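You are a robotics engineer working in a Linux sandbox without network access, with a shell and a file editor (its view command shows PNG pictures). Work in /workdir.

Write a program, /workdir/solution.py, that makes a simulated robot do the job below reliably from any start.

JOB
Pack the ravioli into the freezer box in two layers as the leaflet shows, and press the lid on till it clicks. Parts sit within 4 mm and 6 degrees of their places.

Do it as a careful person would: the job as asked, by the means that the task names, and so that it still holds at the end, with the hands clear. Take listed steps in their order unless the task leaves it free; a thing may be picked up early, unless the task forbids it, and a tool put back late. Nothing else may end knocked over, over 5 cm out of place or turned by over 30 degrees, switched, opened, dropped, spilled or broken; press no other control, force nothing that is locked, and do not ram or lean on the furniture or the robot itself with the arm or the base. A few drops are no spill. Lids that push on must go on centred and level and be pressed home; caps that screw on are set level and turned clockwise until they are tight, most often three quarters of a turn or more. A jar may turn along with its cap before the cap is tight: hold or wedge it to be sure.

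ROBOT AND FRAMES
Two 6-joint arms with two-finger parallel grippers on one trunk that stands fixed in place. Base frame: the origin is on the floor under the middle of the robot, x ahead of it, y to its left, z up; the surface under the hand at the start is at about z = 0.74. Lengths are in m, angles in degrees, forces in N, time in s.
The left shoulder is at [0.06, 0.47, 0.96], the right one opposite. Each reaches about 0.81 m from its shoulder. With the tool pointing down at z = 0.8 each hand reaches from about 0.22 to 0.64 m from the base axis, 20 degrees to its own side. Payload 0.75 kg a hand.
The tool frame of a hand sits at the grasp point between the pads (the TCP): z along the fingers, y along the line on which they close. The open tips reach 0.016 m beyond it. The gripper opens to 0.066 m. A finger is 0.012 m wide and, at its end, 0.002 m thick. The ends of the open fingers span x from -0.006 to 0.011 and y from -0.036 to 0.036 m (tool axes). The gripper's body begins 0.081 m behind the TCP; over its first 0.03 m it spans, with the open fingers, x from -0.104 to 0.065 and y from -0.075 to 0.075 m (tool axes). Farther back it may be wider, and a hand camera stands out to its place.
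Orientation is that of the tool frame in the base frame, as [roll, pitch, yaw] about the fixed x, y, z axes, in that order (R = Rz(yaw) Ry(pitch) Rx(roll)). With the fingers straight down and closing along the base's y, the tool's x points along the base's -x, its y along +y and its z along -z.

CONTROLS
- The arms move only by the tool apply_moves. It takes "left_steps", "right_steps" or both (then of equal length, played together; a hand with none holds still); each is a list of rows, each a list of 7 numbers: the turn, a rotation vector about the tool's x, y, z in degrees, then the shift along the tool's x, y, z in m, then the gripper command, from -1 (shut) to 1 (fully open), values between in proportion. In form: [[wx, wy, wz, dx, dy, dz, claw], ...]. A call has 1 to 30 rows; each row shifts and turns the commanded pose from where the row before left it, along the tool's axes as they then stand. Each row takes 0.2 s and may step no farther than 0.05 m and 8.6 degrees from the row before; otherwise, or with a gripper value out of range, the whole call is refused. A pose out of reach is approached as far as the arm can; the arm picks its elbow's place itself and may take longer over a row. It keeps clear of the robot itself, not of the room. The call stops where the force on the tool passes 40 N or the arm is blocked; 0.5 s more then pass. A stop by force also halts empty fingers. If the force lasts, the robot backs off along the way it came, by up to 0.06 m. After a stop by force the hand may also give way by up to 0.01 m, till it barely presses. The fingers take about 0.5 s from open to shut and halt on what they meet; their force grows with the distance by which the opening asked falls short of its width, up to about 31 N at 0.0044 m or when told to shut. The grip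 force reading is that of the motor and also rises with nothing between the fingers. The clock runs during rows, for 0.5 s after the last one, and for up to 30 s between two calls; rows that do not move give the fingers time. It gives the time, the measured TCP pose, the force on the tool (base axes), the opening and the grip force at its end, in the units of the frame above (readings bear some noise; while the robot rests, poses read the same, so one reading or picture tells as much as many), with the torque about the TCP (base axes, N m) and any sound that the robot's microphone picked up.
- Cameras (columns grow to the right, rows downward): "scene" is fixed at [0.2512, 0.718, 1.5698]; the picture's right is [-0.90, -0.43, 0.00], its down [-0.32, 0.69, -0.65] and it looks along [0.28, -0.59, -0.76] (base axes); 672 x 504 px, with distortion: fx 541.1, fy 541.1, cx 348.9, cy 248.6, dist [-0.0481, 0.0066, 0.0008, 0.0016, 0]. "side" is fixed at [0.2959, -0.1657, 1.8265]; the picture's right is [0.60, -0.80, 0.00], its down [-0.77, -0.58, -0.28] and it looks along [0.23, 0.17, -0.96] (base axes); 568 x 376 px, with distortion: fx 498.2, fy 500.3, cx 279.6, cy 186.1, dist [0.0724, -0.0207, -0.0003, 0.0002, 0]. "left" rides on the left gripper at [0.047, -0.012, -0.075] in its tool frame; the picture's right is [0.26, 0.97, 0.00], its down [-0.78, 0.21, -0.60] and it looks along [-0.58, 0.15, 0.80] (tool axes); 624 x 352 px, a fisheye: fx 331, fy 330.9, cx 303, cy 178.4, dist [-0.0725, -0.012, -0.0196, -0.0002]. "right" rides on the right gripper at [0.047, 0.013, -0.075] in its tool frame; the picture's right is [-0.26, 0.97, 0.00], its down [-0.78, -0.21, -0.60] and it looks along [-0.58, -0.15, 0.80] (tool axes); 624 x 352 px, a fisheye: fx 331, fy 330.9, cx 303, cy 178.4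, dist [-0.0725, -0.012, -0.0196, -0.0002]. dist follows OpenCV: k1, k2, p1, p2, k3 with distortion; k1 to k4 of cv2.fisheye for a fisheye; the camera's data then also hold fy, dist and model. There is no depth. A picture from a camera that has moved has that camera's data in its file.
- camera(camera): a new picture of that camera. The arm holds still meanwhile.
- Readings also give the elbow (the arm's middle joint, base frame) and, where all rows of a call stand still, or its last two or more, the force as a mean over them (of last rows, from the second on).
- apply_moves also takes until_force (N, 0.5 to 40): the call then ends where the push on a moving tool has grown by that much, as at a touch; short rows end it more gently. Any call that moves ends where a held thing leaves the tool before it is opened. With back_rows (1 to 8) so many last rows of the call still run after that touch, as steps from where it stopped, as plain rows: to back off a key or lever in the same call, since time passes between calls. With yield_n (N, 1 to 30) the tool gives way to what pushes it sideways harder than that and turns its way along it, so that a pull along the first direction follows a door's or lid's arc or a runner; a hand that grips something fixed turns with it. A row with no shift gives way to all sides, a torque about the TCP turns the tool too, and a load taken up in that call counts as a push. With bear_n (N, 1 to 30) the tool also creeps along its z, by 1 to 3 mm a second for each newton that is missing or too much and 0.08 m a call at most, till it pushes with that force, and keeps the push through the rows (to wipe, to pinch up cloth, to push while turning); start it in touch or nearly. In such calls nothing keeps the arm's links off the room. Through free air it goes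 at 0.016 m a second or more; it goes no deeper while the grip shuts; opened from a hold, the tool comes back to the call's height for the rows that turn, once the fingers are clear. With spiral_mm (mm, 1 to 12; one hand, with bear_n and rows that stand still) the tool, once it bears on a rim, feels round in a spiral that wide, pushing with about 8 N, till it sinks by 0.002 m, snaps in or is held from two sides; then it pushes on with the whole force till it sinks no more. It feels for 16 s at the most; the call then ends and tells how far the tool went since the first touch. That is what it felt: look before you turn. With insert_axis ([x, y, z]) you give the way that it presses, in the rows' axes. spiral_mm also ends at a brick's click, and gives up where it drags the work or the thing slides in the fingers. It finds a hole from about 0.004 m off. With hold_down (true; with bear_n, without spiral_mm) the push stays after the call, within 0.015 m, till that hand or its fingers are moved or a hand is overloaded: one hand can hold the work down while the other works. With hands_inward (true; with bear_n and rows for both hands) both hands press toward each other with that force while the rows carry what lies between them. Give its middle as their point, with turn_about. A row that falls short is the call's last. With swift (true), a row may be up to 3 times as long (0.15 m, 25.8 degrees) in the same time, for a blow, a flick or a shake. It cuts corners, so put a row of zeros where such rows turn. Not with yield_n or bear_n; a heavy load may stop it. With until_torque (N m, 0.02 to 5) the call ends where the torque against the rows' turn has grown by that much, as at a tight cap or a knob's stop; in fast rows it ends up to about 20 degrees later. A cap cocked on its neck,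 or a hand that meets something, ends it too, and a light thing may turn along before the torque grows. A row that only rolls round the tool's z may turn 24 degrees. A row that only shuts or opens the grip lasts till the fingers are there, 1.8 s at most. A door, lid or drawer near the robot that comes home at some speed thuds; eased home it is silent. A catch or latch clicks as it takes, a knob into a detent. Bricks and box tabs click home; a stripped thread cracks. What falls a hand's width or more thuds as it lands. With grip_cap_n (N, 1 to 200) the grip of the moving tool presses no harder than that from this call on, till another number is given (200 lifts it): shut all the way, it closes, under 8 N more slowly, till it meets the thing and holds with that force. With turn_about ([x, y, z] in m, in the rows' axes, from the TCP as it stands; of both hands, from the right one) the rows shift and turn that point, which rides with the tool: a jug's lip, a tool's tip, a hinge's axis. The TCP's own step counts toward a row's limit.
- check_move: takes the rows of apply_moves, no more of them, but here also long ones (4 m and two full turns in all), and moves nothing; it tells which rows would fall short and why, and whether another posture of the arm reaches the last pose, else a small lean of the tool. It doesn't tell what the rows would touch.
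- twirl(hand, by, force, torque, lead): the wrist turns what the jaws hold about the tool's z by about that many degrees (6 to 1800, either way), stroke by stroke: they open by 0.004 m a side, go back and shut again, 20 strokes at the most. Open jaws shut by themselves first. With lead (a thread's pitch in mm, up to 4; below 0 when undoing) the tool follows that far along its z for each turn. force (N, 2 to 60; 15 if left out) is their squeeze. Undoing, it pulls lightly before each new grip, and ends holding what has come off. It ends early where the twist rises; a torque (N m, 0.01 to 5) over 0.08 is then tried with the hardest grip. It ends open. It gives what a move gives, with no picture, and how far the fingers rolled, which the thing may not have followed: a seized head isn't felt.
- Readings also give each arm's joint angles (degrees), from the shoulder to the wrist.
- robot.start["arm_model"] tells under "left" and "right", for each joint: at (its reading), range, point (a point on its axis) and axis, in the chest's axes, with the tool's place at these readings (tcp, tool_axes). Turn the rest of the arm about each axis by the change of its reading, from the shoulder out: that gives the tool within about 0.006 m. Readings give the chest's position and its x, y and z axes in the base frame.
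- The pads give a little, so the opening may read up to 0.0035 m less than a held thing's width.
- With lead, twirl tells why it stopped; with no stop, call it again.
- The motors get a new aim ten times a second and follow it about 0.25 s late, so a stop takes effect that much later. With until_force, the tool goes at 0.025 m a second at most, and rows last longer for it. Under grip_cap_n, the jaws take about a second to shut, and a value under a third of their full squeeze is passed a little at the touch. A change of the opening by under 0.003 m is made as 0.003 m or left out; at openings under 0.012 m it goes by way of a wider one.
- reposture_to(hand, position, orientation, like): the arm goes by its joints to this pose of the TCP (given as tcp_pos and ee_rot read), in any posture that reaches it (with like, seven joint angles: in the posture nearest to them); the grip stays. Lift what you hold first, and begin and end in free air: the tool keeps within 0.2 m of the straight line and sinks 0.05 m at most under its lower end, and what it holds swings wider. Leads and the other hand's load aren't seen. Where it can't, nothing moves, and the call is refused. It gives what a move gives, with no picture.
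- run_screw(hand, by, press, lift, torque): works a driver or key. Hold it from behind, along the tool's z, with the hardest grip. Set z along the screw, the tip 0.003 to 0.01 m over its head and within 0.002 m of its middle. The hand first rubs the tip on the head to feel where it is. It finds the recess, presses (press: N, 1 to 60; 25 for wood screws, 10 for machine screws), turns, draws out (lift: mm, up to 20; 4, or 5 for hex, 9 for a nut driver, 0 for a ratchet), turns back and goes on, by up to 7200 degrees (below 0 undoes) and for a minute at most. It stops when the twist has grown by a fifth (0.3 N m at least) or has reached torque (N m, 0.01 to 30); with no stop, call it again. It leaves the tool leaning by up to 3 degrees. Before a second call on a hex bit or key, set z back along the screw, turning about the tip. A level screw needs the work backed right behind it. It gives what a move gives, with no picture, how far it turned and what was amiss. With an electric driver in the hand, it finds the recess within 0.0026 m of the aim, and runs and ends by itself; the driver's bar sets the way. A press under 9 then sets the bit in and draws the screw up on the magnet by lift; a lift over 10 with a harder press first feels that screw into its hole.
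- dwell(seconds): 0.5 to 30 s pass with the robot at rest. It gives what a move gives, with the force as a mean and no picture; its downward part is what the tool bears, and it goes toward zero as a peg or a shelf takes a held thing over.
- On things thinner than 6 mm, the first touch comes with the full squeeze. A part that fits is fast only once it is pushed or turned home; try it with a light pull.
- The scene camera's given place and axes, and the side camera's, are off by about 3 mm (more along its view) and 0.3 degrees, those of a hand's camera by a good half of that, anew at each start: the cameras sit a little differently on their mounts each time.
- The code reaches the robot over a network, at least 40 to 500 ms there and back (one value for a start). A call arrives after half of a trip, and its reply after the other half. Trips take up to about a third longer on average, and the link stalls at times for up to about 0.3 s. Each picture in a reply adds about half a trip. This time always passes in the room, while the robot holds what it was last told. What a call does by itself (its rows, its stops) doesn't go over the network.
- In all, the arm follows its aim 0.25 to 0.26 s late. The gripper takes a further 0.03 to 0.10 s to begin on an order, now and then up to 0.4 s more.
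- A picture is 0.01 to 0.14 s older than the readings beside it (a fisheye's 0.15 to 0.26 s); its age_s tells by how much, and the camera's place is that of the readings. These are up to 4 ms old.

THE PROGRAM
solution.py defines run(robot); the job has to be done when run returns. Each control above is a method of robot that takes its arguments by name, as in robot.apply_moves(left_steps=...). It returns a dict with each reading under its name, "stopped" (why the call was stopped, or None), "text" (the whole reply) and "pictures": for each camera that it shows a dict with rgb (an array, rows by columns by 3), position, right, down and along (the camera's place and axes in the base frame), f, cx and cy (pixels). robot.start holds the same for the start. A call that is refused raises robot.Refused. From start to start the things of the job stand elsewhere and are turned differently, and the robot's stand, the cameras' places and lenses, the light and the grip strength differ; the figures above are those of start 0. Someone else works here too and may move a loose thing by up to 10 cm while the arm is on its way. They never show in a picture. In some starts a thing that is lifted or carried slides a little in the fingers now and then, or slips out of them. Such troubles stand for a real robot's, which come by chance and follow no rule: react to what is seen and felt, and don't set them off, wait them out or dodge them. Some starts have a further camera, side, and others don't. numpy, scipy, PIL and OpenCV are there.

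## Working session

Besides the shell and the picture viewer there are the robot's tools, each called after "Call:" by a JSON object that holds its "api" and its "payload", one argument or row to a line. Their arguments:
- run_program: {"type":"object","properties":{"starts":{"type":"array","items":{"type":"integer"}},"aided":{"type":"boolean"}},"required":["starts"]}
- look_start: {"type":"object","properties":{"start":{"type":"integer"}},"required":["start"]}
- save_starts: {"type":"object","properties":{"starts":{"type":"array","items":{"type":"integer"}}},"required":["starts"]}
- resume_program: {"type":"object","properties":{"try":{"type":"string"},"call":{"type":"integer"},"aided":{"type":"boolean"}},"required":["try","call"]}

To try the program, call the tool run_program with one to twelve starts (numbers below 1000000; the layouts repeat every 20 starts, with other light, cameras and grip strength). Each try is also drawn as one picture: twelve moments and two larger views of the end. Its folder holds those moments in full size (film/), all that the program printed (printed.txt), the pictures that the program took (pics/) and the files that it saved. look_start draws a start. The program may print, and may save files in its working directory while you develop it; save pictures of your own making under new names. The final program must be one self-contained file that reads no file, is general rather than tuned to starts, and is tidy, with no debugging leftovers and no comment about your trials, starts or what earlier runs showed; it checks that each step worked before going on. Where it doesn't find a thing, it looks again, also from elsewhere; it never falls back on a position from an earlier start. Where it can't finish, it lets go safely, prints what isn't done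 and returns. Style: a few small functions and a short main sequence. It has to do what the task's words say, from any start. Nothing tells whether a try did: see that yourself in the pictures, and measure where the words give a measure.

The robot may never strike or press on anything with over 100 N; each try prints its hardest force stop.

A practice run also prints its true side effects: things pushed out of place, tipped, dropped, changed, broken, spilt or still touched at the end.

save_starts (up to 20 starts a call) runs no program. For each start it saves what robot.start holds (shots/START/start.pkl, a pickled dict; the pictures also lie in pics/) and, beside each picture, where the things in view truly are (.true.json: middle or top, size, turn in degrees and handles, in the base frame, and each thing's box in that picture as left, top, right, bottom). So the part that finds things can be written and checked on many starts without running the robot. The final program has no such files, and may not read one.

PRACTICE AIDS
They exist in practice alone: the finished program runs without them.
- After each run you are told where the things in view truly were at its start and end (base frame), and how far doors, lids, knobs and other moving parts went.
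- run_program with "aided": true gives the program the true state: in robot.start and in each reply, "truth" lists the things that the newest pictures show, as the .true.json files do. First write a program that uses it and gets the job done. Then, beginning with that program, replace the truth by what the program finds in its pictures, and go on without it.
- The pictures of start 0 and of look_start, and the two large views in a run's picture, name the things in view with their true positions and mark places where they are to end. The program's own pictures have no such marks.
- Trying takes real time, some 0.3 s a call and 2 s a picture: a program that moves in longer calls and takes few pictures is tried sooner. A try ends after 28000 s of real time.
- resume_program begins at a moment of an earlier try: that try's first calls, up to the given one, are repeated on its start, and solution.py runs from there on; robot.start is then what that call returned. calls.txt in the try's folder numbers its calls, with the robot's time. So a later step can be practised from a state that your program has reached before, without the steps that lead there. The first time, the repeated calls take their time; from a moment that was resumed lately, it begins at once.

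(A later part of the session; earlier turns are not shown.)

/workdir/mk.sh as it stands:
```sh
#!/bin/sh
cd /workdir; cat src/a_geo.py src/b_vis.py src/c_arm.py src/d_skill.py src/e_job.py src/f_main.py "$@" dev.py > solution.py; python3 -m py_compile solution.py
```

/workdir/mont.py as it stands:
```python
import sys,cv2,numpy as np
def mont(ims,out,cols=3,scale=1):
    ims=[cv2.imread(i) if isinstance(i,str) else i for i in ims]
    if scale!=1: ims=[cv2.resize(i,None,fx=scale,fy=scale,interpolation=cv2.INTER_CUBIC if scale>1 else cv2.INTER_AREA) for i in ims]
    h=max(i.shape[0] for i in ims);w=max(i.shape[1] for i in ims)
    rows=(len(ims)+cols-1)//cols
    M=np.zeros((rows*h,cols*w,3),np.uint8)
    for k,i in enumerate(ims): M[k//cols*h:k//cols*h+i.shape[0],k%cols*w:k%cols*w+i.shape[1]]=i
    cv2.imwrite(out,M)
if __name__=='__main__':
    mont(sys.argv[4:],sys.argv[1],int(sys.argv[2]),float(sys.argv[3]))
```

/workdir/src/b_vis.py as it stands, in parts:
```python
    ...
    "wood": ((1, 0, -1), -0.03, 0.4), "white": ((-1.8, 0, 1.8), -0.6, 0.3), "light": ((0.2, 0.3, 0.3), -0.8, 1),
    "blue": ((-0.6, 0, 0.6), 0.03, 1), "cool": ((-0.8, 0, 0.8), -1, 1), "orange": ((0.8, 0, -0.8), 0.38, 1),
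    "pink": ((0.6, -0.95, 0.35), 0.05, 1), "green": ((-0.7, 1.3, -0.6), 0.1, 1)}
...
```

```bash
cd /workdir && cat src/e_job.py src/f_main.py; cat dev.py e.py
```

```text
# ---------------------------------------------------------------- the steps of the job

FLOOR, SHELF_REST, SHELF_FLOOR, LID_REST, RIM = 0.004, 0.026, 0.029, 0.047, 0.054  # heights in the box
LEAN = -17  # leaning back like this, the fingers fit into a cell
LEANS = range(0, 46, 5)  # leaning forward, they reach farther


def park_lid(arm, lid):
    """Lay the lid on the table beside the board, which frees the wood in front of the right arm."""
    rests = [arm.board @ frame((-0.03, -0.545, TABLE_Z - BOARD_Z), yaw) for yaw in (0, 180)]
    if not arm.load:
        find(arm, lid)
        pick(arm, lid, rib_grasps(0.014), rests)
    set_down(arm, easiest(arm, [(0, [rest @ inv(arm.held)], rest) for rest in rests]))


def bring_box(arm, box):
    """Carry the box by a wall to where the right hand reaches all of its cells."""
    goals = [arm.board @ frame((0.072, -0.295, 0), yaw) for yaw in (90, 270)]
    grasps = [(0.3 * cost + abs(grasp[0, 3]) / 0.06, frame(yaw=wall) @ frame((0, half, 0)) @ grasp)
              for wall, half, most in ((0, 0.065, 0.06), (180, 0.065, 0.06), (90, 0.095, 0.035), (270, 0.095, 0.035))
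              for cost, grasp in rib_grasps(0.034, np.linspace(-most, most, 5), range(-15, 26, 5))]
    if not arm.load:
        find(arm, box)
        pick(arm, box, grasps, goals)
    goal = easiest(arm, [(abs(wrap(yaw_of(goal) - yaw_of(box.pose))) / 180, [goal @ inv(arm.held)], goal) for goal in goals])
    set_down(arm, goal, 0.04)
    find(arm, box)
    if norm((goal - box.pose)[:2, 3]) > 0.025:
        raise Trouble("the box did not arrive")


def take(arm, part, grasps):
    """Have a part in hand so that the hand also reaches its place. Gives that place, either way round."""
    box, places = part.box, [part.place @ frame(yaw=yaw) for yaw in (0, 180)]
    if not arm.load:
        pick(arm, part, grasps, [box.pose @ place for place in places])
        lift(arm)
    if arm.blinkered:
        find(arm, box, again=False)
    hands = [box.pose @ place @ inv(arm.held) for place in places]
    return easiest(arm, [(abs(arm.twist(hand) - arm.twist(arm.pose)) / 360, [hand], place) for hand, place in zip(hands, places)])


def lower(arm, *goals, margin=0.004, **options):
    """Go slowly down through the poses, and feel that nothing holds the part up."""
    arm.move(*goals, speed=0.02, **options)
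    if (arm.pose - goals[-1])[2, 3] > margin:
        raise Trouble(f"the {arm.load.shape.name} does not go down")


def release(arm, part, room, rise):
    """Leave a part in its place, and see that it sits right. Each miss makes the check a little milder."""
    let_go(arm, room, rise)
    part.seen = True
    look_at(arm, part.box, part)
    if part.shape.thin:  # its height only shows from the side
        overlook(arm, part)
        look_at(arm, part.box, part)
    if not part.is_home():
        part.tolerance = min(part.tolerance + 0.0003, TOLERANCE)
        raise Trouble(f"the {part.shape.name} is off its place")


def draw_closer(arm, divider):
    """Take a short divider by its near end and slide it along its stand."""
    pick(arm, divider, rib_grasps(0.013, (-0.05,), range(20, 41, 5)))
    end = np.sign(apply(inv(divider.pose), arm.pose[:3, 3])[0])
    arm.move(frame(0.044 * end * divider.pose[:3, 0]) @ arm.pose, speed=0.02)
    let_go(arm)
    look_at(arm, divider)


def fit_divider(arm, divider):
    """Lower a divider slantwise into the box, turn it in line with its guides, and slide it down them."""
    box, grasps = divider.box, rib_grasps(0.012)
    if divider.shape is SHORT:  # the fingers must fit between the long divider and the wall
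        grasps = [grasp for lean in range(0, 31, 5) for grasp in rib_grasps(0.012, [lean / 5000 - 0.02], [lean])]
    if not arm.load:
        find(arm, divider)
        if divider.is_home():
            return
        if not reaches(arm, divider, grasps):
            draw_closer(arm, divider)
    slot, slants = take(arm, divider, grasps), [frame(yaw=side * (18 if divider.shape is LONG else 24)) for side in (1, -1)]

    def aim(height, change=np.eye(4)):
        return raised(slot @ change, height) @ inv(arm.held)

    slant = easiest(arm, [(0, [box.pose @ aim(0.06, slant)], slant) for slant in slants])
    approach(arm, box, frame(-0.06 * np.cross(aim(0)[:3, 1], UP)) @ aim(0.07))
    approach(arm, box, aim(0.06, slant))
    arm.ease(box.pose @ aim(0.055, slant), 0.002)
    arm.move(box.pose @ aim(0.034, slant), box.pose @ aim(0.032), speed=0.04)
    look_at(arm, box)
    arm.ease(box.pose @ aim(0.026))
    lower(arm, box.pose @ aim(0), margin=0.009, until_force=12)  # it may have slid down in the fingers, unseen
    release(arm, divider, 0.012, 0.07)


def dome_grasps(raviolo, leans, cost=lambda hand: 0):
    """Costs and poses of the hand on a raviolo's dome, with the tips' lower corners clear of its flange."""
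    hands = [hand_at(raviolo.pose[:3, 3] + UP * max(0.0075, 0.0038 + lean / 8000), heading, lean)
             for heading, lean in product(range(0, 360, 10), leans)]
    return [(cost(hand), inv(upright(raviolo.pose)) @ hand) for hand in hands]


def resting(arm, place, heading, lean):
    """The pose of the hand that has the lowest edge of the held raviolo at the height of a place."""
    hand = hand_at((0, 0, 0), heading, lean)
    return frame(place - (hand @ arm.held)[:3, 3] + UP * 0.023 * norm((hand @ arm.held)[:2, 2])) @ hand


def stock(arm):
    """The middle of the left half of the board, where the ravioli lie."""
    return arm.board @ frame((0.03, 0.31, 0))


def stand_by(arm):
    survey(arm, stock(arm), 0, 0.23)


def ferry(arm, raviolo, relay):
    """Bring a raviolo from the left half of the board to the place that both hands reach."""
    outward = bearing(relay - arm.shoulder)

    def awkward(hand):  # at the board's edge, both fingers should be equally far from it
        depths = np.clip([inset(arm, hand @ frame((0, side, 0))) for side in (-0.035, 0.035)], -0.02, 0.02)
        lean = np.degrees(np.arcsin(-hand[2, 0]))
        return (abs(depths[0] - depths[1]) / 0.01 + abs(lean / 17 - 1) + abs(arm.twist(hand)) / 90
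                + 2 * arm.strain(hand_at(relay, outward, lean)))

    if not arm.load:
        find(arm, raviolo)
        grasps = dome_grasps(raviolo, LEANS, lambda hand: abs(hand[2, 0] + 0.45) + abs(arm.twist(hand)) / 20)
        approach(arm, raviolo, raised(choose_grasp(arm, raviolo, grasps), 0.07) @ frame((0.02, 0, 0)))
        pick(arm, raviolo, dome_grasps(raviolo, LEANS, awkward))
        lift(arm)
    hands = [resting(arm, relay + UP * 0.002, outward + swing, lean) for swing, lean in product((-15, 0, 15), range(0, 46, 3))]
    goal = easiest(arm, [(6 * norm((hand @ arm.held)[:2, 2]), [hand], hand) for hand in hands])
    arm.travel(raised(goal, 0.02))
    arm.move(goal, speed=0.04)
    let_go(arm, 0.02, 0.04)
    stand_by(arm)


def cell_heading(arm, box, cell):
    """The heading, in the box's frame, at which a hand that leans back is clear of a cell's walls."""
    corner = abs(cell[0]) > 0.031
    inward, swings = bearing(-np.sign(cell) * (corner, 1, 0)), range(-9, 10, 3) if corner else range(-30, 31, 5)
    return easiest(arm, [(abs(swing) / 18, [box.pose @ hand_at(cell, inward + swing, LEAN)], inward + swing) for swing in swings])


def cell_grasp(arm, raviolo):
    """A grasp on a raviolo that lies in a cell: high, and drawn towards the cell's middle, to clear its walls."""
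    box = raviolo.box
    x, y, z = apply(inv(box.pose), raviolo.pose[:3, 3])
    cell = np.array((0.062 * round(x / 0.062), 0.032 * np.sign(y), z))
    hand = hand_at(raviolo.pose[:3, 3] + UP * 0.011, cell_heading(arm, box, cell) + yaw_of(box.pose), LEAN)
    aside = np.clip(apply(inv(hand) @ box.pose, cell)[1] / 2, -0.003, 0.003)
    return inv(upright(raviolo.pose)) @ hand @ frame((0, aside, 0))


def lay_raviolo(arm, raviolo):
    """Put a raviolo into its cell. It is let go just above the floor, so that the fingers don't drag its flange."""
    box, cell = raviolo.box, raviolo.place[:3, 3]
    heading = cell_heading(arm, box, cell)

    def aim(height):
        return resting(arm, cell + UP * height, heading, LEAN)

    if not arm.load:
        grasps = dome_grasps(raviolo, [LEAN], lambda hand: abs(wrap(heading_of(hand) - heading - yaw_of(box.pose))) / 360)
        pick(arm, raviolo, [(0, cell_grasp(arm, raviolo))] if raviolo.inside(raviolo.pose) else grasps)
        lift(arm)
    approach(arm, box, aim(0.062 - cell[2]))
    arm.move(box.pose @ aim(0.024), speed=0.04)
    arm.ease(box.pose @ aim(0.0037))
    note("at", show(frame(-cell) @ inv(box.pose) @ arm.pose @ arm.held))
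    release(arm, raviolo, 0.007, 0.065)


def pack_raviolo(left, right, raviolo):
    """Fetch a raviolo with the left hand, unless the right one has it within reach, and lay it."""
    spots = apply(left.board, [(-0.04, y, 0) for y in np.linspace(-0.1, 0.06, 17)])  # behind the dividers' stands
    relay = min(spots, key=lambda spot: max(norm(spot - left.shoulder), norm(spot - right.shoulder) + 0.045))

    def beyond():
        return not reaches(right, raviolo, dome_grasps(raviolo, [LEAN]))

    if not (left.load or right.load or beyond()):
        find(right, raviolo)
        if raviolo.is_home():
            return
    if left.load or not right.load and beyond():
        survey(right, raviolo.box.pose)
        ferry(left, raviolo, relay)
        raviolo.put(raviolo.pose, right)
    lay_raviolo(right, raviolo)


def nestle(arm, place, side, depth):
    """Dip a corner of the held part past the box's rim, inside (side 1) or outside (-1), draw it against the walls
    and level it. Gives the part's place as the walls have shown it, with the hand's pull on them eased."""
    corner = np.sign(apply(inv(place), arm.shoulder)) * (1, 1, 0)
    pivot, rim = corner * arm.load.shape.size / 2, RIM - arm.load.place[2, 3]

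    def aim(height, pull, tilt):
        tilted = frame(pivot + side * pull * corner, R=turn(tilt * np.cross(UP, corner) * np.radians((7, 5, 0))))
        return raised(place @ tilted @ frame(-pivot), rim + height) @ inv(arm.held)

    arm.travel(aim(0.02, -0.004, 1))
    look(arm)
    arm.ease(aim(0.005, -0.004, 1), 0.002, 3)
    lower(arm, aim(-depth, -0.004, 1), until_force=12)
    lower(arm, aim(-depth, 0.005, 1), aim(-depth, 0.005, 0))
    return frame((*(arm.pose @ arm.held)[:2, 3], place[2, 3]), R=place[:3, :3]) @ frame(-0.0015 * side * corner)


def fit_shelf(arm, shelf):
    """Lower the shelf onto the dividers. White on white, it is checked by how deep it goes."""
    if shelf.packed:
        return
    if not arm.load:
        find(arm, shelf)
    place = take(arm, shelf, rib_grasps(0.011))
    goal = nestle(arm, shelf.box.pose @ place, 1, 0.009) @ inv(arm.held)
    lower(arm, raised(goal, 0.008), until_force=12)
    arm.ease(raised(goal, 0.005), tries=2)
    lower(arm, goal, until_force=12)
    shelf.packed = True
    let_go(arm, 0.012, 0.09)
    look_at(arm, shelf.box)


def close_lid(arm, lid):
    """Set the lid on the box and press it till it clicks."""
    if "snap" in arm.heard:
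        return
    if not arm.load:
        find(arm, lid)
    place = take(arm, lid, rib_grasps(0.014, leans=(-5, 0, 5)))
    goal = nestle(arm, lid.box.pose @ place, -1, 0.0055) @ inv(arm.held)
    arm.move(raised(goal, -0.002), speed=0.02, until_force=6)
    for force in (19, 23, 28):
        if "snap" not in arm.heard:
            press(arm, force)
    press(arm, 2)
    if "snap" not in arm.heard:
        raise Trouble("the lid did not click")
    let_go(arm, 0.02, 0.1)


def press(arm, force):
    arm.send(np.zeros((15, 6)), bear_n=force, insert_axis=[float(v) for v in -UP @ arm.pose[:3, :3]])


# ---------------------------------------------------------------- the job

def plan(left, right):
    """The box, and the steps in their order, each as (what it is, function, arguments)."""
    def on_board(x, y):
        return right.board @ frame((x, y, 0), 90)

    def layer(height, length, width, middle, corners):
        ravioli = [Part(RAVIOLI[corners if x else middle], stock(left), box, frame((x, y, height)), 0.3)
                   for x, y in product((0, length, -length), (-width, width))]
        return [(raviolo.shape.name, pack_raviolo, left, right, raviolo) for raviolo in ravioli]

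    box = Thing(right, BOX, on_board(0.04, 0))
    lid = Part(LID, on_board(0.06, -0.26), box, frame(UP * LID_REST))
    shelf = Part(SHELF, on_board(-0.07, -0.26), box, frame(UP * SHELF_REST))
    dividers = [Part(LONG, on_board(-0.125, 0), box, frame(UP * FLOOR), 0.025),
                *(Part(SHORT, on_board(-0.08, side * 0.078), box, frame((side * 0.031, 0, FLOOR), 90), 0.025) for side in (-1, 1))]
    return box, [("room for the hands", stand_by, left), ("room for the box", park_lid, right, lid), ("box", bring_box, right, box),
                 *((divider.shape.name, fit_divider, right, divider) for divider in dividers),
                 *layer(FLOOR, 0.062, 0.032, "orange", "orange"),
                 ("shelf", fit_shelf, right, shelf),
                 *layer(SHELF_FLOOR, 0.0613, 0.0312, "pink", "green"),
                 ("lid", close_lid, right, lid)]


def rise(arm):
    """Get a hand up and clear, and open it if it is empty."""
    height = max(CLEAR_Z - arm.pose[2, 3], 0.002)
    if arm.load:
        arm.move(raised(arm.pose, height), speed=0.05)
    elif arm.claw < 1 or height > 0.02:
        let_go(arm, 0.005, height)


def regroup(left, right, box):
    """After a trouble: get the hands out of each other's way, and see where the box is."""
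    rise(left)
    rise(right)
    if not left.load:
        stand_by(left)
    if right.load is not box:
        find(right, box)


def attempt(arms, box, step, *arguments):
    """Do a step, starting it again after each trouble. Tells whether it got done."""
    for again in range(8):
        try:
            if again:
                regroup(*arms, box)
            step(*arguments)
            return True
        except Trouble as trouble:
            print(trouble)
    return False


def give_up(arm):
    """Put back what a hand holds, and get the hand clear."""
    with suppress(Trouble):
        if arm.load:
            set_down(arm, arm.load.pose)
    with suppress(Trouble):
        let_go(arm, 0.005)


def run(robot):
    board = find_board(robot)
    if board is None:
        print("Nothing is done: the board with the things was not found.")
        return
    arms = Arm(robot, "left", board), Arm(robot, "right", board)
    box, steps = plan(*arms)
    for index, (name, *step) in enumerate(steps):
        if wanted(name) and not attempt(arms, box, *step):
            for arm in arms:
                give_up(arm)
            print("Not done:", ", ".join(name for name, *_ in steps[index:]))
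            return
        mark(name)
        inbox()
    print("The box is packed and its lid has clicked.")




# ======================= dev wrapper
import pickle as _pk, time as _time, traceback as _tb, builtins as _bi
np.set_printoptions(suppress=True,linewidth=200)
class _Dev:
    n=0; truth=None; log=[]; k=0; pic_call=0; clock=0; out=[]; arm=None
def show(T): return "None" if T is None else f"{(T[:3,3]*1000).round(1)} t{np.degrees(np.cross(UP,T[:3,2]))[:2].round(1)} y{yaw_of(T):.1f}"
def showh(T): return f"{(T[:3,3]*1000).round(1)} hd {heading_of(T):.1f} lean {np.degrees(np.arcsin(-T[2,0])):.1f} roll {np.degrees(np.arcsin(T[2,1])):.1f}"
def note(*a): _Dev.out.append(' '.join(str(x) for x in a))
def say(*a): note(*a); _bi.print(f'[{_Dev.n}]',*a)
print=say
def mark(s): note(f'== {s} call {_Dev.n} clock {_Dev.clock}')
_fit=fit
def fit(view,shape,guess,prior):
    F=_fit(view,shape,guess,prior); T,sc=F[:2]
    _Dev.log.append(dict(call=_Dev.pic_call,cam={k:v for k,v in view.picture.items() if k!='rgb'},pose=view.pose.copy(),shape=shape.name,guess=guess,prior=prior,T=T,sc=sc,truth=_Dev.truth,hidden=getattr(view,'hidden',[])[:],hv=getattr(view,'hv',None)))
    if view.pose[2,3]<0.3: note(f"   hand#{_Dev.pic_call} {shape.name} sc {sc:.2f} d{((T-guess)[:3,3]*1000).round(1)} r{np.degrees(rotvec(T[:3,:3]@guess[:3,:3].T)).round(1)}")
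    return F
_hide=View.hide
def _hd(s,shape,pose): s.hidden=getattr(s,'hidden',[])+[(shape.name,pose)]; return _hide(s,shape,pose)
View.hide=_hd
_hv=hand_view
def hand_view(p,m,w):
    v=_hv(p,m,w); v.hv=(m,w); return v
_spot=Thing.spot
def _sp(s,view,*a,**k):
    n=len(_Dev.log); ok=_spot(s,view,*a,**k); E=_Dev.log[n:]; tr=''; T=s.pose
    C=[t for t in _Dev.truth or [] if s.shape.name in t['name']]
    if C:
        t=min(C,key=lambda t:norm(np.array(t['centre'][:2])-T[:2,3])); tr=f"TRUE {(np.array(t['centre'])*1000).round().astype(int)} y{t['yaw']:.0f} t{t['tilt']}"
    b=min(E,key=lambda e:norm(e['T'][:2,3]-T[:2,3])); 
    for e in E: e['chosen']=e is b
    note(f"   spot#{_Dev.pic_call} {s.shape.name} {'' if ok else 'NOT SEEN'} {show(T)} {[round(float(e['sc']),2) for e in E]} inn{((b['T']-E[0]['guess'])[:3,3]*1000).round(1)} v{s.vagueness*1000:.1f} {tr}"+(f" E{np.degrees(s.arm.errors[:6]).round(1)}" if s.shape.broad else ''))
    return ok
Thing.spot=_sp
class _Proxy:
    def __init__(s,r): s._r=r; s.start=r.start; s.Refused=r.Refused; _Dev.truth=r.start.get('truth')
    def __getattr__(s,name):
        f=getattr(s._r,name)
        def call(*a,**k):
            r=f(*a,**k); _Dev.n+=1; _Dev.clock=r.get('clock',_Dev.clock)
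            if name=='camera': _Dev.pic_call=_Dev.n; _Dev.truth=r.get('truth'); cv2.imwrite(f'p{_Dev.n:04d}.png',list(r['pictures'].values())[0]['rgb'][:,:,::-1])
            if r.get('stopped'): (note if 'as much as was asked' in r['stopped'] else say)(f"   !! call {_Dev.n} stopped: {r['stopped'][:130]}")
            for key in r:
                if 'sound' in key or 'heard' in key: say(f"   !! call {_Dev.n} {key}: {r[key]}")
            if any(w in r.get('text','').lower() for w in('sound','microphone','heard','click','thud')): note(f"   !! call {_Dev.n} text:",[l for l in r['text'].split('\n') if any(w in l.lower() for w in('sound','microphone','heard','click','thud'))])
            return r
        return call
_grip=Arm.grip
def _gr(s,w,**k):
    r=_grip(s,w,**k); note(f"   grip#{_Dev.n} {s.side} {w:.4f} {k} -> w {s.width} F {s.reply[s.side+'_gripper_force']} at {showh(s.pose)}"); return r
Arm.grip=_gr
_move=Arm.move
def _mv(s,*g,**k):
    r=_move(s,*g,**k); note(f"      mv#{_Dev.n} {s.side[0]} to {showh(g[-1])} off {((s.pose-g[-1])[:3,3]*1000).round(1)} r{np.degrees(rotvec(s.pose[:3,:3]@g[-1][:3,:3].T)).round(1)} F{s.reply[s.side+'_force']} st {s.strain(g[-1]):.2f}"); return r
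Arm.move=_mv
def tell(*names):
    for t in _Dev.truth or []:
        if any(n in t['name'] for n in names): note('   TRUE',t['name'],t['centre'],t['yaw'],'tilt',t['tilt'])
_run=run
def run(robot):
    try:
        P=_Proxy(robot); _run(P)
        if _Dev.truth: P.camera(camera='right'); note('== FINAL'); inbox()
    except Trouble as t: say('GAVE UP',t)
    except Exception: say(_tb.format_exc()[-500:])
    finally: _pk.dump(_Dev.log,open('log.pkl','wb')); say('END clock',_Dev.clock); open('dev.txt','w').write('\n'.join(_Dev.out)+'\n')
def inbox():
    T=_Dev.truth or []; B=[t for t in T if t['name']=='freezer box']
    if not B: return
    b=frame(np.array(B[0]['centre'])-UP*0.027,B[0]['yaw'])
    for t in T:
        p=apply(inv(b),t['centre'])
        if (abs(p[:2])<(0.1,0.07)).all() and t is not B[0]: note('   INBOX',t['name'],(p*1000).round(1),'tilt',t['tilt'])
    _Dev.log.append(dict(call=_Dev.pic_call,shape='final',truth=T,sc=0))
def wanted(name): return True
```

```bash
cd /workdir && rm -rf old/src9 && cp -r src old/src9 && cat t49.py t50.py t52.py off.py | head -150; ls runs | tail -30
```

```text
from ov import *
import collections
R=collections.defaultdict(list)
for d in sorted(glob.glob('runs/022*'))+sorted(glob.glob('runs/019*')):
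    run=d[5:]; L=load(run)
    for e in L:
        if 'cam' in e and SH[e['shape']].colour=='blue' and (e.get('chosen') or e['pose'][2,3]<0.3):
            v=view_of(run,e); F=fit(v,SH[e['shape']],e['guess'],e['prior'])
            kind='hand' if e['pose'][2,3]<0.3 else 'inbox' if e['T'][2,3]>0.7545 and 'div' in e['shape'] else 'free'
            dl=inv(e['T'])@F.pose
            R[e['shape'],kind].append((e['sc'],F.share,*(dl[:3,3]*1000),*np.degrees(rotvec(dl[:3,:3])),d[-3:],e['call'],run))
np.set_printoptions(precision=2,suppress=True,linewidth=200)
for k,v in sorted(R.items()):
    A=np.array([x[:8] for x in v]); print(k,len(v),'old',np.percentile(A[:,0],[0,10,50]),'new',np.percentile(A[:,1],[0,10,50]),'rms d',np.sqrt((A[:,2:]**2).mean(0)))
    print('    low:',[(x[10][2:3]+x[8],x[9],round(float(x[0]),2),round(float(x[1]),2)) for x in sorted(v,key=lambda x:x[1])[:6]])
from ov import *
ims=[]
for a in sys.argv[1:]:
    run,c=a.split(':'); c=int(c); L=load(run)
    E=[e for e in L if e['call']==c and 'cam' in e and SH[e['shape']].colour=='blue']
    for e in E:
        v=view_of(run,e); F=fit(v,SH[e['shape']],e['guess'],e['prior'])
        print(a,e['shape'],e.get('chosen'),round(e['sc'],2),round(F.share,2),show(e['guess']),'|',show(e['T']),'|',show(F.pose))
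        if e.get('chosen') or e is E[0] and not any(x.get('chosen') for x in E):
            im=draw(v,[info(v,SH[e['shape']],F.pose)],1.5); cv2.putText(im,a,(4,18),0,0.6,(0,255,255),2); ims.append(im)
mont(ims,'/workdir/v/a.png',2,1)
from ov import *
import collections, off
np.set_printoptions(precision=2,suppress=True,linewidth=200)
cases=[]
for d in sorted(glob.glob('runs/024*'))+sorted(glob.glob('runs/022*')):
    run=d[5:]; L=load(run); seen=set(); box={}
    for e in L:
        if e['shape']=='box' and e.get('chosen'): box[e['call']]=e['T']
    last=None
    for e in L:
        if e['shape']=='box' and e.get('chosen'): last=e['T']
        if 'cam' in e and 'divider' in e['shape'] and e['pose'][2,3]>0.3 and e['call'] not in seen and last is not None:
            seen.add(e['call'])
            T=e['truth'] or []; B=[t for t in T if t['name']=='freezer box']; D=[t for t in T if t['name']==e['shape']]
            if not B or not D: continue
            t=min(D,key=lambda t:norm(np.array(t['centre'][:2])-e['T'][:2,3]))
            p=apply(inv(frame(B[0]['centre'],B[0]['yaw'])),t['centre'])
            if abs(p[1])>0.003 or abs(p[2]+0.012)>0.002 or t['tilt']>2 or min(abs(abs(p[0])-0.031*('short' in e['shape'])),1)>0.003: continue
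            q=apply(inv(last),e['T'][:3,3]); home=last@(frame((0.031*np.sign(q[0]),0,0.004),90) if 'short' in e['shape'] else frame((0,0,0.004)))
            eye=apply(inv(home),e['pose'][:3,3]); cases.append((run,e,home,'along' if abs(eye[1])<0.03 else 'oblique'))
print(len(cases))
for w in ((-0.8,0,0.8),(-1,0,0.5),(-1,0,0.3),(-1,0,0)):
    CUES['cool']=(w,-2,2); R=collections.defaultdict(list)
    for run,e,home,kind in cases:
        v=view_of(run,e); F=fit(v,SH[e['shape']],e['guess'],e['prior']); o=inv(home)@F.pose
        if o[0,0]<0: o=o@frame(yaw=180)
        R[kind,e['shape'][:5]].append((F.share,*(o[:3,3]*1000),*np.degrees(rotvec(o[:3,:3])),run[2]+run[-3:],e['call']))
    print(w)
    for k,v in sorted(R.items()):
        A=np.array([x[:7] for x in v]); print('  ',k,len(v),'share',np.percentile(A[:,0],[0,10,50]),'med',np.median(abs(A[:,1:]),0),'max',abs(A[:,1:]).max(0))
import pickle,types,glob,time,sys
INFO=[]
def DEBUG(view,shape,points,agree,seen): INFO.append((view,shape,points,agree,seen,view.project(points)))
exec(''.join(open(f'/workdir/src/{f}.py').read() for f in ('a_geo','b_vis','c_arm')))
from mont import mont
from tr import truth
def start(s): return pickle.load(open(f'/workdir/shots/{s}/start.pkl','rb'))
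def draw(view,infos,s=1):
    im=cv2.resize(view.picture['rgb'][:,:,::-1],None,fx=s,fy=s,interpolation=cv2.INTER_CUBIC)
    for _,_,P,A,S,uv in infos:
        for p,g,v in zip(uv,A,S):
            cv2.circle(im,tuple(np.round(((p+0.5)*s-0.5)*4).astype(int).clip(-99999,99999).tolist()),4,(0,255,0) if g else (0,0,255) if v else (255,0,255),-1,cv2.LINE_AA,2)
    return im[::-1,::-1].copy() if view.picture['model']=='fisheye' else im
def show(T): return f"{(T[:3,3]*1000).round(1)} tilt {np.degrees(np.cross(UP,T[:3,2]))[:2].round(1)} yaw {yaw_of(T):.1f}"
021_start125
021_start134
021_start136
021_start138
022_start120
022_start123
022_start132
022_start137
022_start138
022_start139
022_start140
022_start150
023_start125
023_start134
023_start136
023_start137
023_start138
023_start139
024_start120
024_start123
024_start132
024_start137
024_start138
024_start139
024_start140
024_start141
024_start142
024_start143
024_start144
024_start150
```

```bash
cd /workdir && python3 - <<'E'
import re
def sub(f,a,b,n=1):
    s=open(f).read(); assert s.count(a)>=1,(f,a); 
    if n==1: assert s.count(a)==1,(f,a,s.count(a))
    open(f,'w').write(s.replace(a,b))
sub('src/b_vis.py','"cool": ((-0.8, 0, 0.8), -1, 1)','"cool": ((-1, 0, 0.3), -2, 2)')
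E
cat ov.py; time python3 t49.py
```

```text
"""ov.py RUN call call ...: overlay of the logged fits"""
from off import *
SH={s.name:s for s in list(globals().values())+list(RAVIOLI.values()) if isinstance(s,Shape)}
def rundir(r): return sorted(glob.glob(f'/workdir/runs/{r}*'))[-1]
def load(run):
    return pickle.load(open(rundir(run)+'/log.pkl','rb'))
def picfile(run,call):
    return f'{rundir(run)}/pics/000_scene.png' if call==0 else f'{rundir(run)}/p{call:04d}.png'
def view_of(run,e):
    pic=dict(e['cam'],rgb=cv2.imread(picfile(run,e['call']))[:,:,::-1].copy())
    v=hand_view(pic,*e['hv']) if e.get('hv') else View(pic); v.pose=e['pose']
    for n,p in e.get('hidden',[]): v.hide(SH[n],p)
    return v
def info(v,shape,T):
    P,ac,st,seen=edges(v,shape,T,3); return (v,shape,P,st[:,4:9].max(1)>0.3,seen,v.project(P))
if __name__=='__main__':
    run=sys.argv[1]; L=load(run); ims=[]; calls=[a for a in sys.argv[2:] if not a.startswith('x')]; sc=float(([a[1:] for a in sys.argv[2:] if a.startswith('x')] or [1])[0])
    allc=sorted(int(f[-8:-4]) for f in glob.glob(rundir(run)+'/p[0-9]*.png')); sel=[]
    for c in calls: lo,hi=(c.split('-')*2)[:2] if '-' in c else (c,c); sel+=[x for x in sorted(set(allc)) if int(lo)<=x<=int(hi)]
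    for c in sel:
        E=[e for e in L if e['call']==c and 'cam' in e]
        if not E: im=cv2.imread(picfile(run,c)); im=im[::-1,::-1].copy() if im.shape[0]==352 else im; im=cv2.resize(im,None,fx=max(sc,1),fy=max(sc,1))
        else:
            best={}
            for e in E:
                key=e['shape']
                if key not in best or (e.get('chosen',0),e['sc'])>(best[key].get('chosen',0),best[key]['sc']): best[key]=e
            im=draw(view_of(run,E[-1]),[info(view_of(run,e),SH[e['shape']],e['T']) for e in best.values()],max(sc,1))
        cv2.putText(im,str(c),(4,18),0,0.6,(0,255,255),2); ims.append(im)
    mont(ims,'/workdir/v/a.png',min(len(ims),max(1,int(3.05/sc))),min(sc,1))
('lid', 'free') 112 old [0.22 0.52 0.77] new [0.16 0.53 0.77] rms d [0.22 0.61 0.32 0.12 0.12 0.34]
    low: [('2132', 48, 0.23, 0.16), ('2132', 24, 0.22, 0.18), ('2132', 36, 0.22, 0.19), ('2132', 96, 0.22, 0.23), ('2132', 84, 0.23, 0.24), ('2132', 60, 0.24, 0.26)]
('lid', 'hand') 54 old [0.36 0.57 0.62] new [0.49 0.58 0.62] rms d [0.18 0.03 0.1  0.02 0.08 0.03]
    low: [('9125', 664, 0.36, 0.49), ('9134', 664, 0.56, 0.56), ('9134', 664, 0.56, 0.56), ('9123', 687, 0.58, 0.57), ('9123', 689, 0.57, 0.57), ('9123', 687, 0.57, 0.58)]
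('long divider', 'free') 64 old [0.35 0.5  0.74] new [0.35 0.5  0.73] rms d [0.39 0.25 0.13 0.1  0.02 0.13]
    low: [('9134', 36, 0.49, 0.35), ('2150', 36, 0.49, 0.41), ('9138', 39, 0.57, 0.42), ('9140', 41, 0.5, 0.47), ('9150', 39, 0.5, 0.48), ('2150', 38, 0.5, 0.49)]
('long divider', 'hand') 302 old [0.   0.18 0.4 ] new [0.   0.39 0.48] rms d [0.41 0.08 0.61 0.03 2.39 0.07]
    low: [('2123', 170, 0.05, 0.0), ('2123', 138, 0.0, 0.08), ('2123', 142, 0.08, 0.08), ('2123', 173, 0.1, 0.08), ('2123', 158, 0.13, 0.1), ('9139', 45, 0.0, 0.15)]
('long divider', 'inbox') 70 old [0.12 0.28 0.34] new [0.12 0.49 0.88] rms d [2.63 2.74 0.45 0.34 0.11 1.32]
    low: [('2123', 180, 0.28, 0.12), ('2123', 187, 0.36, 0.21), ('2123', 189, 0.28, 0.23), ('2123', 195, 0.12, 0.27), ('2123', 191, 0.28, 0.33), ('2123', 182, 0.15, 0.41)]
('short divider', 'free') 96 old [0.38 0.56 0.88] new [0.23 0.51 0.77] rms d [0.21 0.27 0.09 0.07 0.01 0.17]
    low: [('9150', 106, 0.52, 0.23), ('2140', 107, 0.56, 0.34), ('2138', 103, 0.55, 0.39), ('2120', 101, 0.81, 0.4), ('9150', 92, 0.57, 0.4), ('9123', 78, 0.53, 0.41)]
('short divider', 'hand') 296 old [0.09 0.21 0.49] new [0.2  0.37 0.55] rms d [0.44 0.15 0.55 0.07 0.6  0.08]
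    low: [('9139', 71, 0.25, 0.2), ('9139', 103, 0.13, 0.2), ('9139', 101, 0.17, 0.2), ('9123', 116, 0.19, 0.22), ('2120', 133, 0.12, 0.24), ('9139', 114, 0.25, 0.24)]
('short divider', 'inbox') 36 old [0.37 0.39 0.75] new [0.29 0.5  0.74] rms d [1.59 0.3  0.16 0.24 0.21 0.23]
    low: [('9139', 96, 0.42, 0.29), ('9134', 86, 0.73, 0.48), ('9138', 123, 0.63, 0.49), ('9150', 127, 0.54, 0.49), ('9140', 116, 0.71, 0.51), ('9134', 110, 0.75, 0.52)]
real	1m17.630s
user	1m16.297s
sys	0m1.270s
```

```bash
cd /workdir && python3 t50.py 022_start120:101 019_start150:106 022_start140:107 022_start138:103 019_start134:36 019_start139:96
```

```text
022_start120:101 short divider True 0.81 0.4 [450.4  78.5 752. ] tilt [ 0. -0.] yaw 90.5 | [450.7  78.3 751.8] tilt [-0. -0.] yaw 90.1 | [451.2  78.2 751.7] tilt [-0.  -0.2] yaw 89.7
019_start150:106 short divider False 0.52 0.37 [445.6  95.7 752. ] tilt [-0. -0.] yaw 87.6 | [445.3  95.4 751.9] tilt [ 0.  -0.1] yaw 87.5 | [446.   96.3 751.8] tilt [-0.  -0.2] yaw 87.5
019_start150:106 short divider True 0.52 0.23 [445.6  95.7 752. ] tilt [-0. -0.] yaw 87.6 | [445.2  95.2 751.9] tilt [-0.  -0.1] yaw 87.4 | [446.3  96.4 751.8] tilt [-0.  -0.2] yaw 87.7
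019_start150:106 short divider False 0.5 0.24 [445.5  91.7 752. ] tilt [0. 0.] yaw 87.6 | [444.9  90.  751.9] tilt [-0.  -0.1] yaw 87.4 | [446.2  92.7 751.8] tilt [-0.  -0.2] yaw 87.8
019_start150:106 short divider False 0.45 0.37 [446.7 119.7 752. ] tilt [0. 0.] yaw 91.6 | [446.5 118.8 751.9] tilt [-0.  -0.1] yaw 87.0 | [447.3 119.2 751.9] tilt [-0.  -0.2] yaw 87.3
019_start150:106 short divider False 0.39 0.28 [444.3  63.7 752. ] tilt [0. 0.] yaw 87.6 | [443.3  57.9 751.9] tilt [-0. -0.] yaw 87.0 | [444.3  58.2 751.8] tilt [-0.  -0.2] yaw 87.2
019_start150:106 short divider False 0.36 0.47 [447.9 147.6 752. ] tilt [0. 0.] yaw 91.6 | [447.6 136.  751.9] tilt [-0.  -0.1] yaw 86.9 | [448.4 137.2 751.8] tilt [-0.  -0.2] yaw 87.9
019_start150:106 short divider False 0.32 0.27 [443.1  35.7 752. ] tilt [0. 0.] yaw 87.6 | [442.  31. 752.] tilt [-0. -0.] yaw 87.1 | [442.5  31.  751.9] tilt [-0.  -0.1] yaw 86.8
019_start150:106 short divider False 0.15 0.29 [445.1 175.8 752. ] tilt [0. 0.] yaw 91.6 | [449.4 169.1 751.9] tilt [-0.  -0.1] yaw 87.1 | [449.8 171.  751.9] tilt [-0.  -0.1] yaw 87.2
022_start140:107 short divider True 0.56 0.34 [453.8  78.6 752. ] tilt [ 0. -0.] yaw 90.3 | [454.3  78.5 751.8] tilt [-0.  -0.1] yaw 89.7 | [455.   78.4 751.6] tilt [-0.  -0.3] yaw 89.7
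022_start140:107 short divider False 0.56 0.27 [453.8  78.6 752. ] tilt [ 0. -0.] yaw 90.3 | [454.3  77.7 751.8] tilt [-0.  -0.1] yaw 89.6 | [455.1  78.2 751.7] tilt [-0.  -0.3] yaw 89.7
022_start140:107 short divider False 0.47 0.39 [458.   42.6 752. ] tilt [0. 0.] yaw 94.3 | [454.   38.2 751.9] tilt [-0.  -0.1] yaw 89.4 | [454.6  44.8 751.9] tilt [-0.  -0.2] yaw 88.7
022_start140:107 short divider False 0.52 0.28 [453.9  70.6 752. ] tilt [0. 0.] yaw 90.3 | [454.2  66.7 751.9] tilt [-0.  -0.1] yaw 89.7 | [455.   67.8 751.8] tilt [-0.  -0.3] yaw 89.4
022_start140:107 short divider False 0.47 0.31 [453.7  98.6 752. ] tilt [0. 0.] yaw 90.3 | [454.6  95.4 751.9] tilt [-0.  -0.1] yaw 89.3 | [455.4 101.  751.8] tilt [-0.  -0.3] yaw 89.6
022_start140:107 short divider False 0.39 0.41 [462.2  14.7 752. ] tilt [0. 0.] yaw 98.3 | [453.9   7.9 751.9] tilt [-0. -0.] yaw 89.6 | [454.    7.8 751.9] tilt [-0.  -0.1] yaw 89.2
022_start140:107 short divider False 0.34 0.45 [453.5 126.6 752. ] tilt [0. 0.] yaw 94.3 | [455.2 118.5 751.8] tilt [-0.  -0.2] yaw 89.2 | [455.7 126.2 751.9] tilt [-0.  -0.2] yaw 90.1
022_start140:107 short divider False 0.25 0.41 [453.4 154.6 752. ] tilt [0. 0.] yaw 94.3 | [455.6 148.  751.8] tilt [-0.  -0.1] yaw 89.4 | [455.6 153.3 751.9] tilt [-0.  -0.1] yaw 90.2
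022_start140:107 short divider False 0.44 0.31 [446.1  26.6 752. ] tilt [0. 0.] yaw 78.3 | [453.2  15.3 751.9] tilt [-0.  -0.1] yaw 88.5 | [453.3  15.4 751.8] tilt [-0.  -0.2] yaw 88.2
022_start138:103 short divider True 0.55 0.39 [381.8 134.2 752. ] tilt [ 0. -0.] yaw 90.4 | [381.9 134.1 751.8] tilt [-0. -0.] yaw 90.2 | [382.4 134.  751.7] tilt [-0.  -0.2] yaw 89.8
022_start138:103 short divider False 0.54 0.35 [381.8 134.2 752. ] tilt [ 0. -0.] yaw 90.4 | [381.9 133.2 751.8] tilt [-0. -0.] yaw 90.2 | [382.4 133.4 751.8] tilt [-0.  -0.2] yaw 89.8
022_start138:103 short divider False 0.43 0.38 [386.1  98.2 752. ] tilt [0. 0.] yaw 94.4 | [382.   94.2 752. ] tilt [-0.  0.] yaw 90.1 | [382.1  99.6 751.9] tilt [-0.  -0.1] yaw 88.8
022_start138:103 short divider False 0.51 0.36 [381.9 126.2 752. ] tilt [0. 0.] yaw 90.4 | [381.9 122.  751.9] tilt [-0. -0.] yaw 90.3 | [382.4 122.2 751.8] tilt [-0.  -0.1] yaw 89.5
022_start138:103 short divider False 0.49 0.41 [381.7 154.2 752. ] tilt [0. 0.] yaw 90.4 | [382.  151.  751.9] tilt [-0. -0.] yaw 89.7 | [382.7 153.8 751.9] tilt [-0.  -0.1] yaw 89.5
022_start138:103 short divider False 0.36 0.4 [381.5 182.2 752. ] tilt [0. 0.] yaw 94.4 | [382.4 169.2 751.8] tilt [-0.  -0.1] yaw 89.3 | [383.4 180.1 751.8] tilt [-0.  -0.2] yaw 90.5
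022_start138:103 short divider False 0.32 0.37 [390.3  70.2 752. ] tilt [0. 0.] yaw 98.4 | [382.5  64.1 751.9] tilt [-0.  0.] yaw 90.6 | [382.   62.  751.9] tilt [-0.  -0.1] yaw 89.7
022_start138:103 short divider False 0.25 0.36 [381.3 210.2 752. ] tilt [0. 0.] yaw 94.4 | [382.9 201.8 751.8] tilt [-0.  -0.1] yaw 89.3 | [383.2 206.4 751.9] tilt [-0.  -0.1] yaw 90.4
022_start138:103 short divider False 0.38 0.33 [374.2  74.1 752. ] tilt [0. 0.] yaw 78.4 | [381.   62.1 751.9] tilt [-0. -0.] yaw 88.7 | [380.7  61.8 751.9] tilt [-0.  -0.1] yaw 88.0
019_start134:36 long divider True 0.49 0.35 [ 301.6 -100.2  751.7] tilt [-0.  -0.1] yaw 90.1 | [ 301.5 -100.6  751.4] tilt [-0.  -0.3] yaw 90.0 | [ 301.7 -100.5  751.3] tilt [-0.  -0.3] yaw 90.1
019_start134:36 long divider False 0.43 0.34 [ 301.6 -100.2  751.7] tilt [-0.  -0.1] yaw 90.1 | [ 301.5 -101.8  751.4] tilt [-0.  -0.3] yaw 89.9 | [ 301.8 -101.5  751.3] tilt [-0.  -0.4] yaw 90.0
019_start134:36 long divider False 0.47 0.29 [ 301.6 -108.2  752. ] tilt [0. 0.] yaw 90.1 | [ 301.3 -113.2  751.8] tilt [-0.  -0.2] yaw 89.9 | [ 301.8 -112.3  751.6] tilt [-0.  -0.3] yaw 90.0
019_start134:36 long divider False 0.27 0.3 [301.6 -80.2 752. ] tilt [0. 0.] yaw 90.1 | [301.6 -81.8 751.8] tilt [-0.  -0.2] yaw 89.6 | [301.8 -81.9 751.7] tilt [-0.  -0.3] yaw 89.8
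019_start134:36 long divider False 0.43 0.31 [ 301.7 -136.2  752. ] tilt [0. 0.] yaw 90.1 | [ 301.2 -141.5  751.8] tilt [-0.  -0.2] yaw 89.8 | [ 301.6 -140.4  751.7] tilt [-0.  -0.3] yaw 89.7
019_start134:36 long divider False 0.24 0.23 [301.5 -48.2 752. ] tilt [0. 0.] yaw 90.1 | [301.8 -48.2 751.8] tilt [-0.  -0.2] yaw 89.6 | [302.  -48.1 751.7] tilt [ 0.  -0.3] yaw 89.7
019_start134:36 long divider False 0.32 0.26 [ 305.8 -164.2  752. ] tilt [0. 0.] yaw 94.1 | [ 301.2 -163.6  751.9] tilt [-0.  -0.2] yaw 89.8 | [ 301.4 -155.4  751.7] tilt [ 0.  -0.3] yaw 89.5
019_start134:36 long divider False 0.24 0.22 [301.4 -20.2 752. ] tilt [0. 0.] yaw 90.1 | [301.9 -30.2 751.8] tilt [-0.  -0.2] yaw 89.4 | [302.1 -27.5 751.8] tilt [-0.  -0.2] yaw 89.8
019_start134:36 long divider False 0.25 0.23 [ 301.9 -196.2  752. ] tilt [0. 0.] yaw 90.1 | [ 299.1 -191.7  751.8] tilt [-0.  -0.2] yaw 88.1 | [ 300.  -191.4  751.7] tilt [-0.  -0.3] yaw 88.5
019_start134:36 long divider False 0.2 0.14 [301.3   7.8 752. ] tilt [0. 0.] yaw 90.1 | [302.3  -2.5 751.8] tilt [-0.  -0.1] yaw 89.4 | [302.1   2.3 751.8] tilt [ 0.  -0.2] yaw 90.1
019_start139:96 short divider True 0.42 0.29 [ 550.5 -319.8  755.8] tilt [-0. -0.] yaw 89.3 | [ 550.3 -319.7  755.6] tilt [-0.  -0.3] yaw 89.2 | [ 550.7 -319.9  755.7] tilt [-0.  -0.3] yaw 89.4
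019_start139:96 short divider False 0.42 0.22 [ 550.5 -319.8  755.8] tilt [-0. -0.] yaw 89.3 | [ 550.2 -319.3  755.6] tilt [-0.  -0.2] yaw 89.2 | [ 550.8 -320.3  755.6] tilt [ 0.  -0.4] yaw 89.6
019_start139:96 short divider False 0.42 0.22 [ 550.5 -319.8  755.9] tilt [0. 0.] yaw 89.3 | [ 550.3 -318.4  755.7] tilt [-0.  -0.2] yaw 89.3 | [ 550.8 -322.   755.7] tilt [ 0.  -0.4] yaw 89.6
019_start139:96 short divider False 0.27 0.23 [ 541.5 -399.7  752. ] tilt [0. 0.] yaw 77.3 | [ 548.4 -398.5  751.9] tilt [-0.  -0.2] yaw 87.0 | [ 550.3 -398.8  751.8] tilt [ 0.  -0.3] yaw 89.1
```

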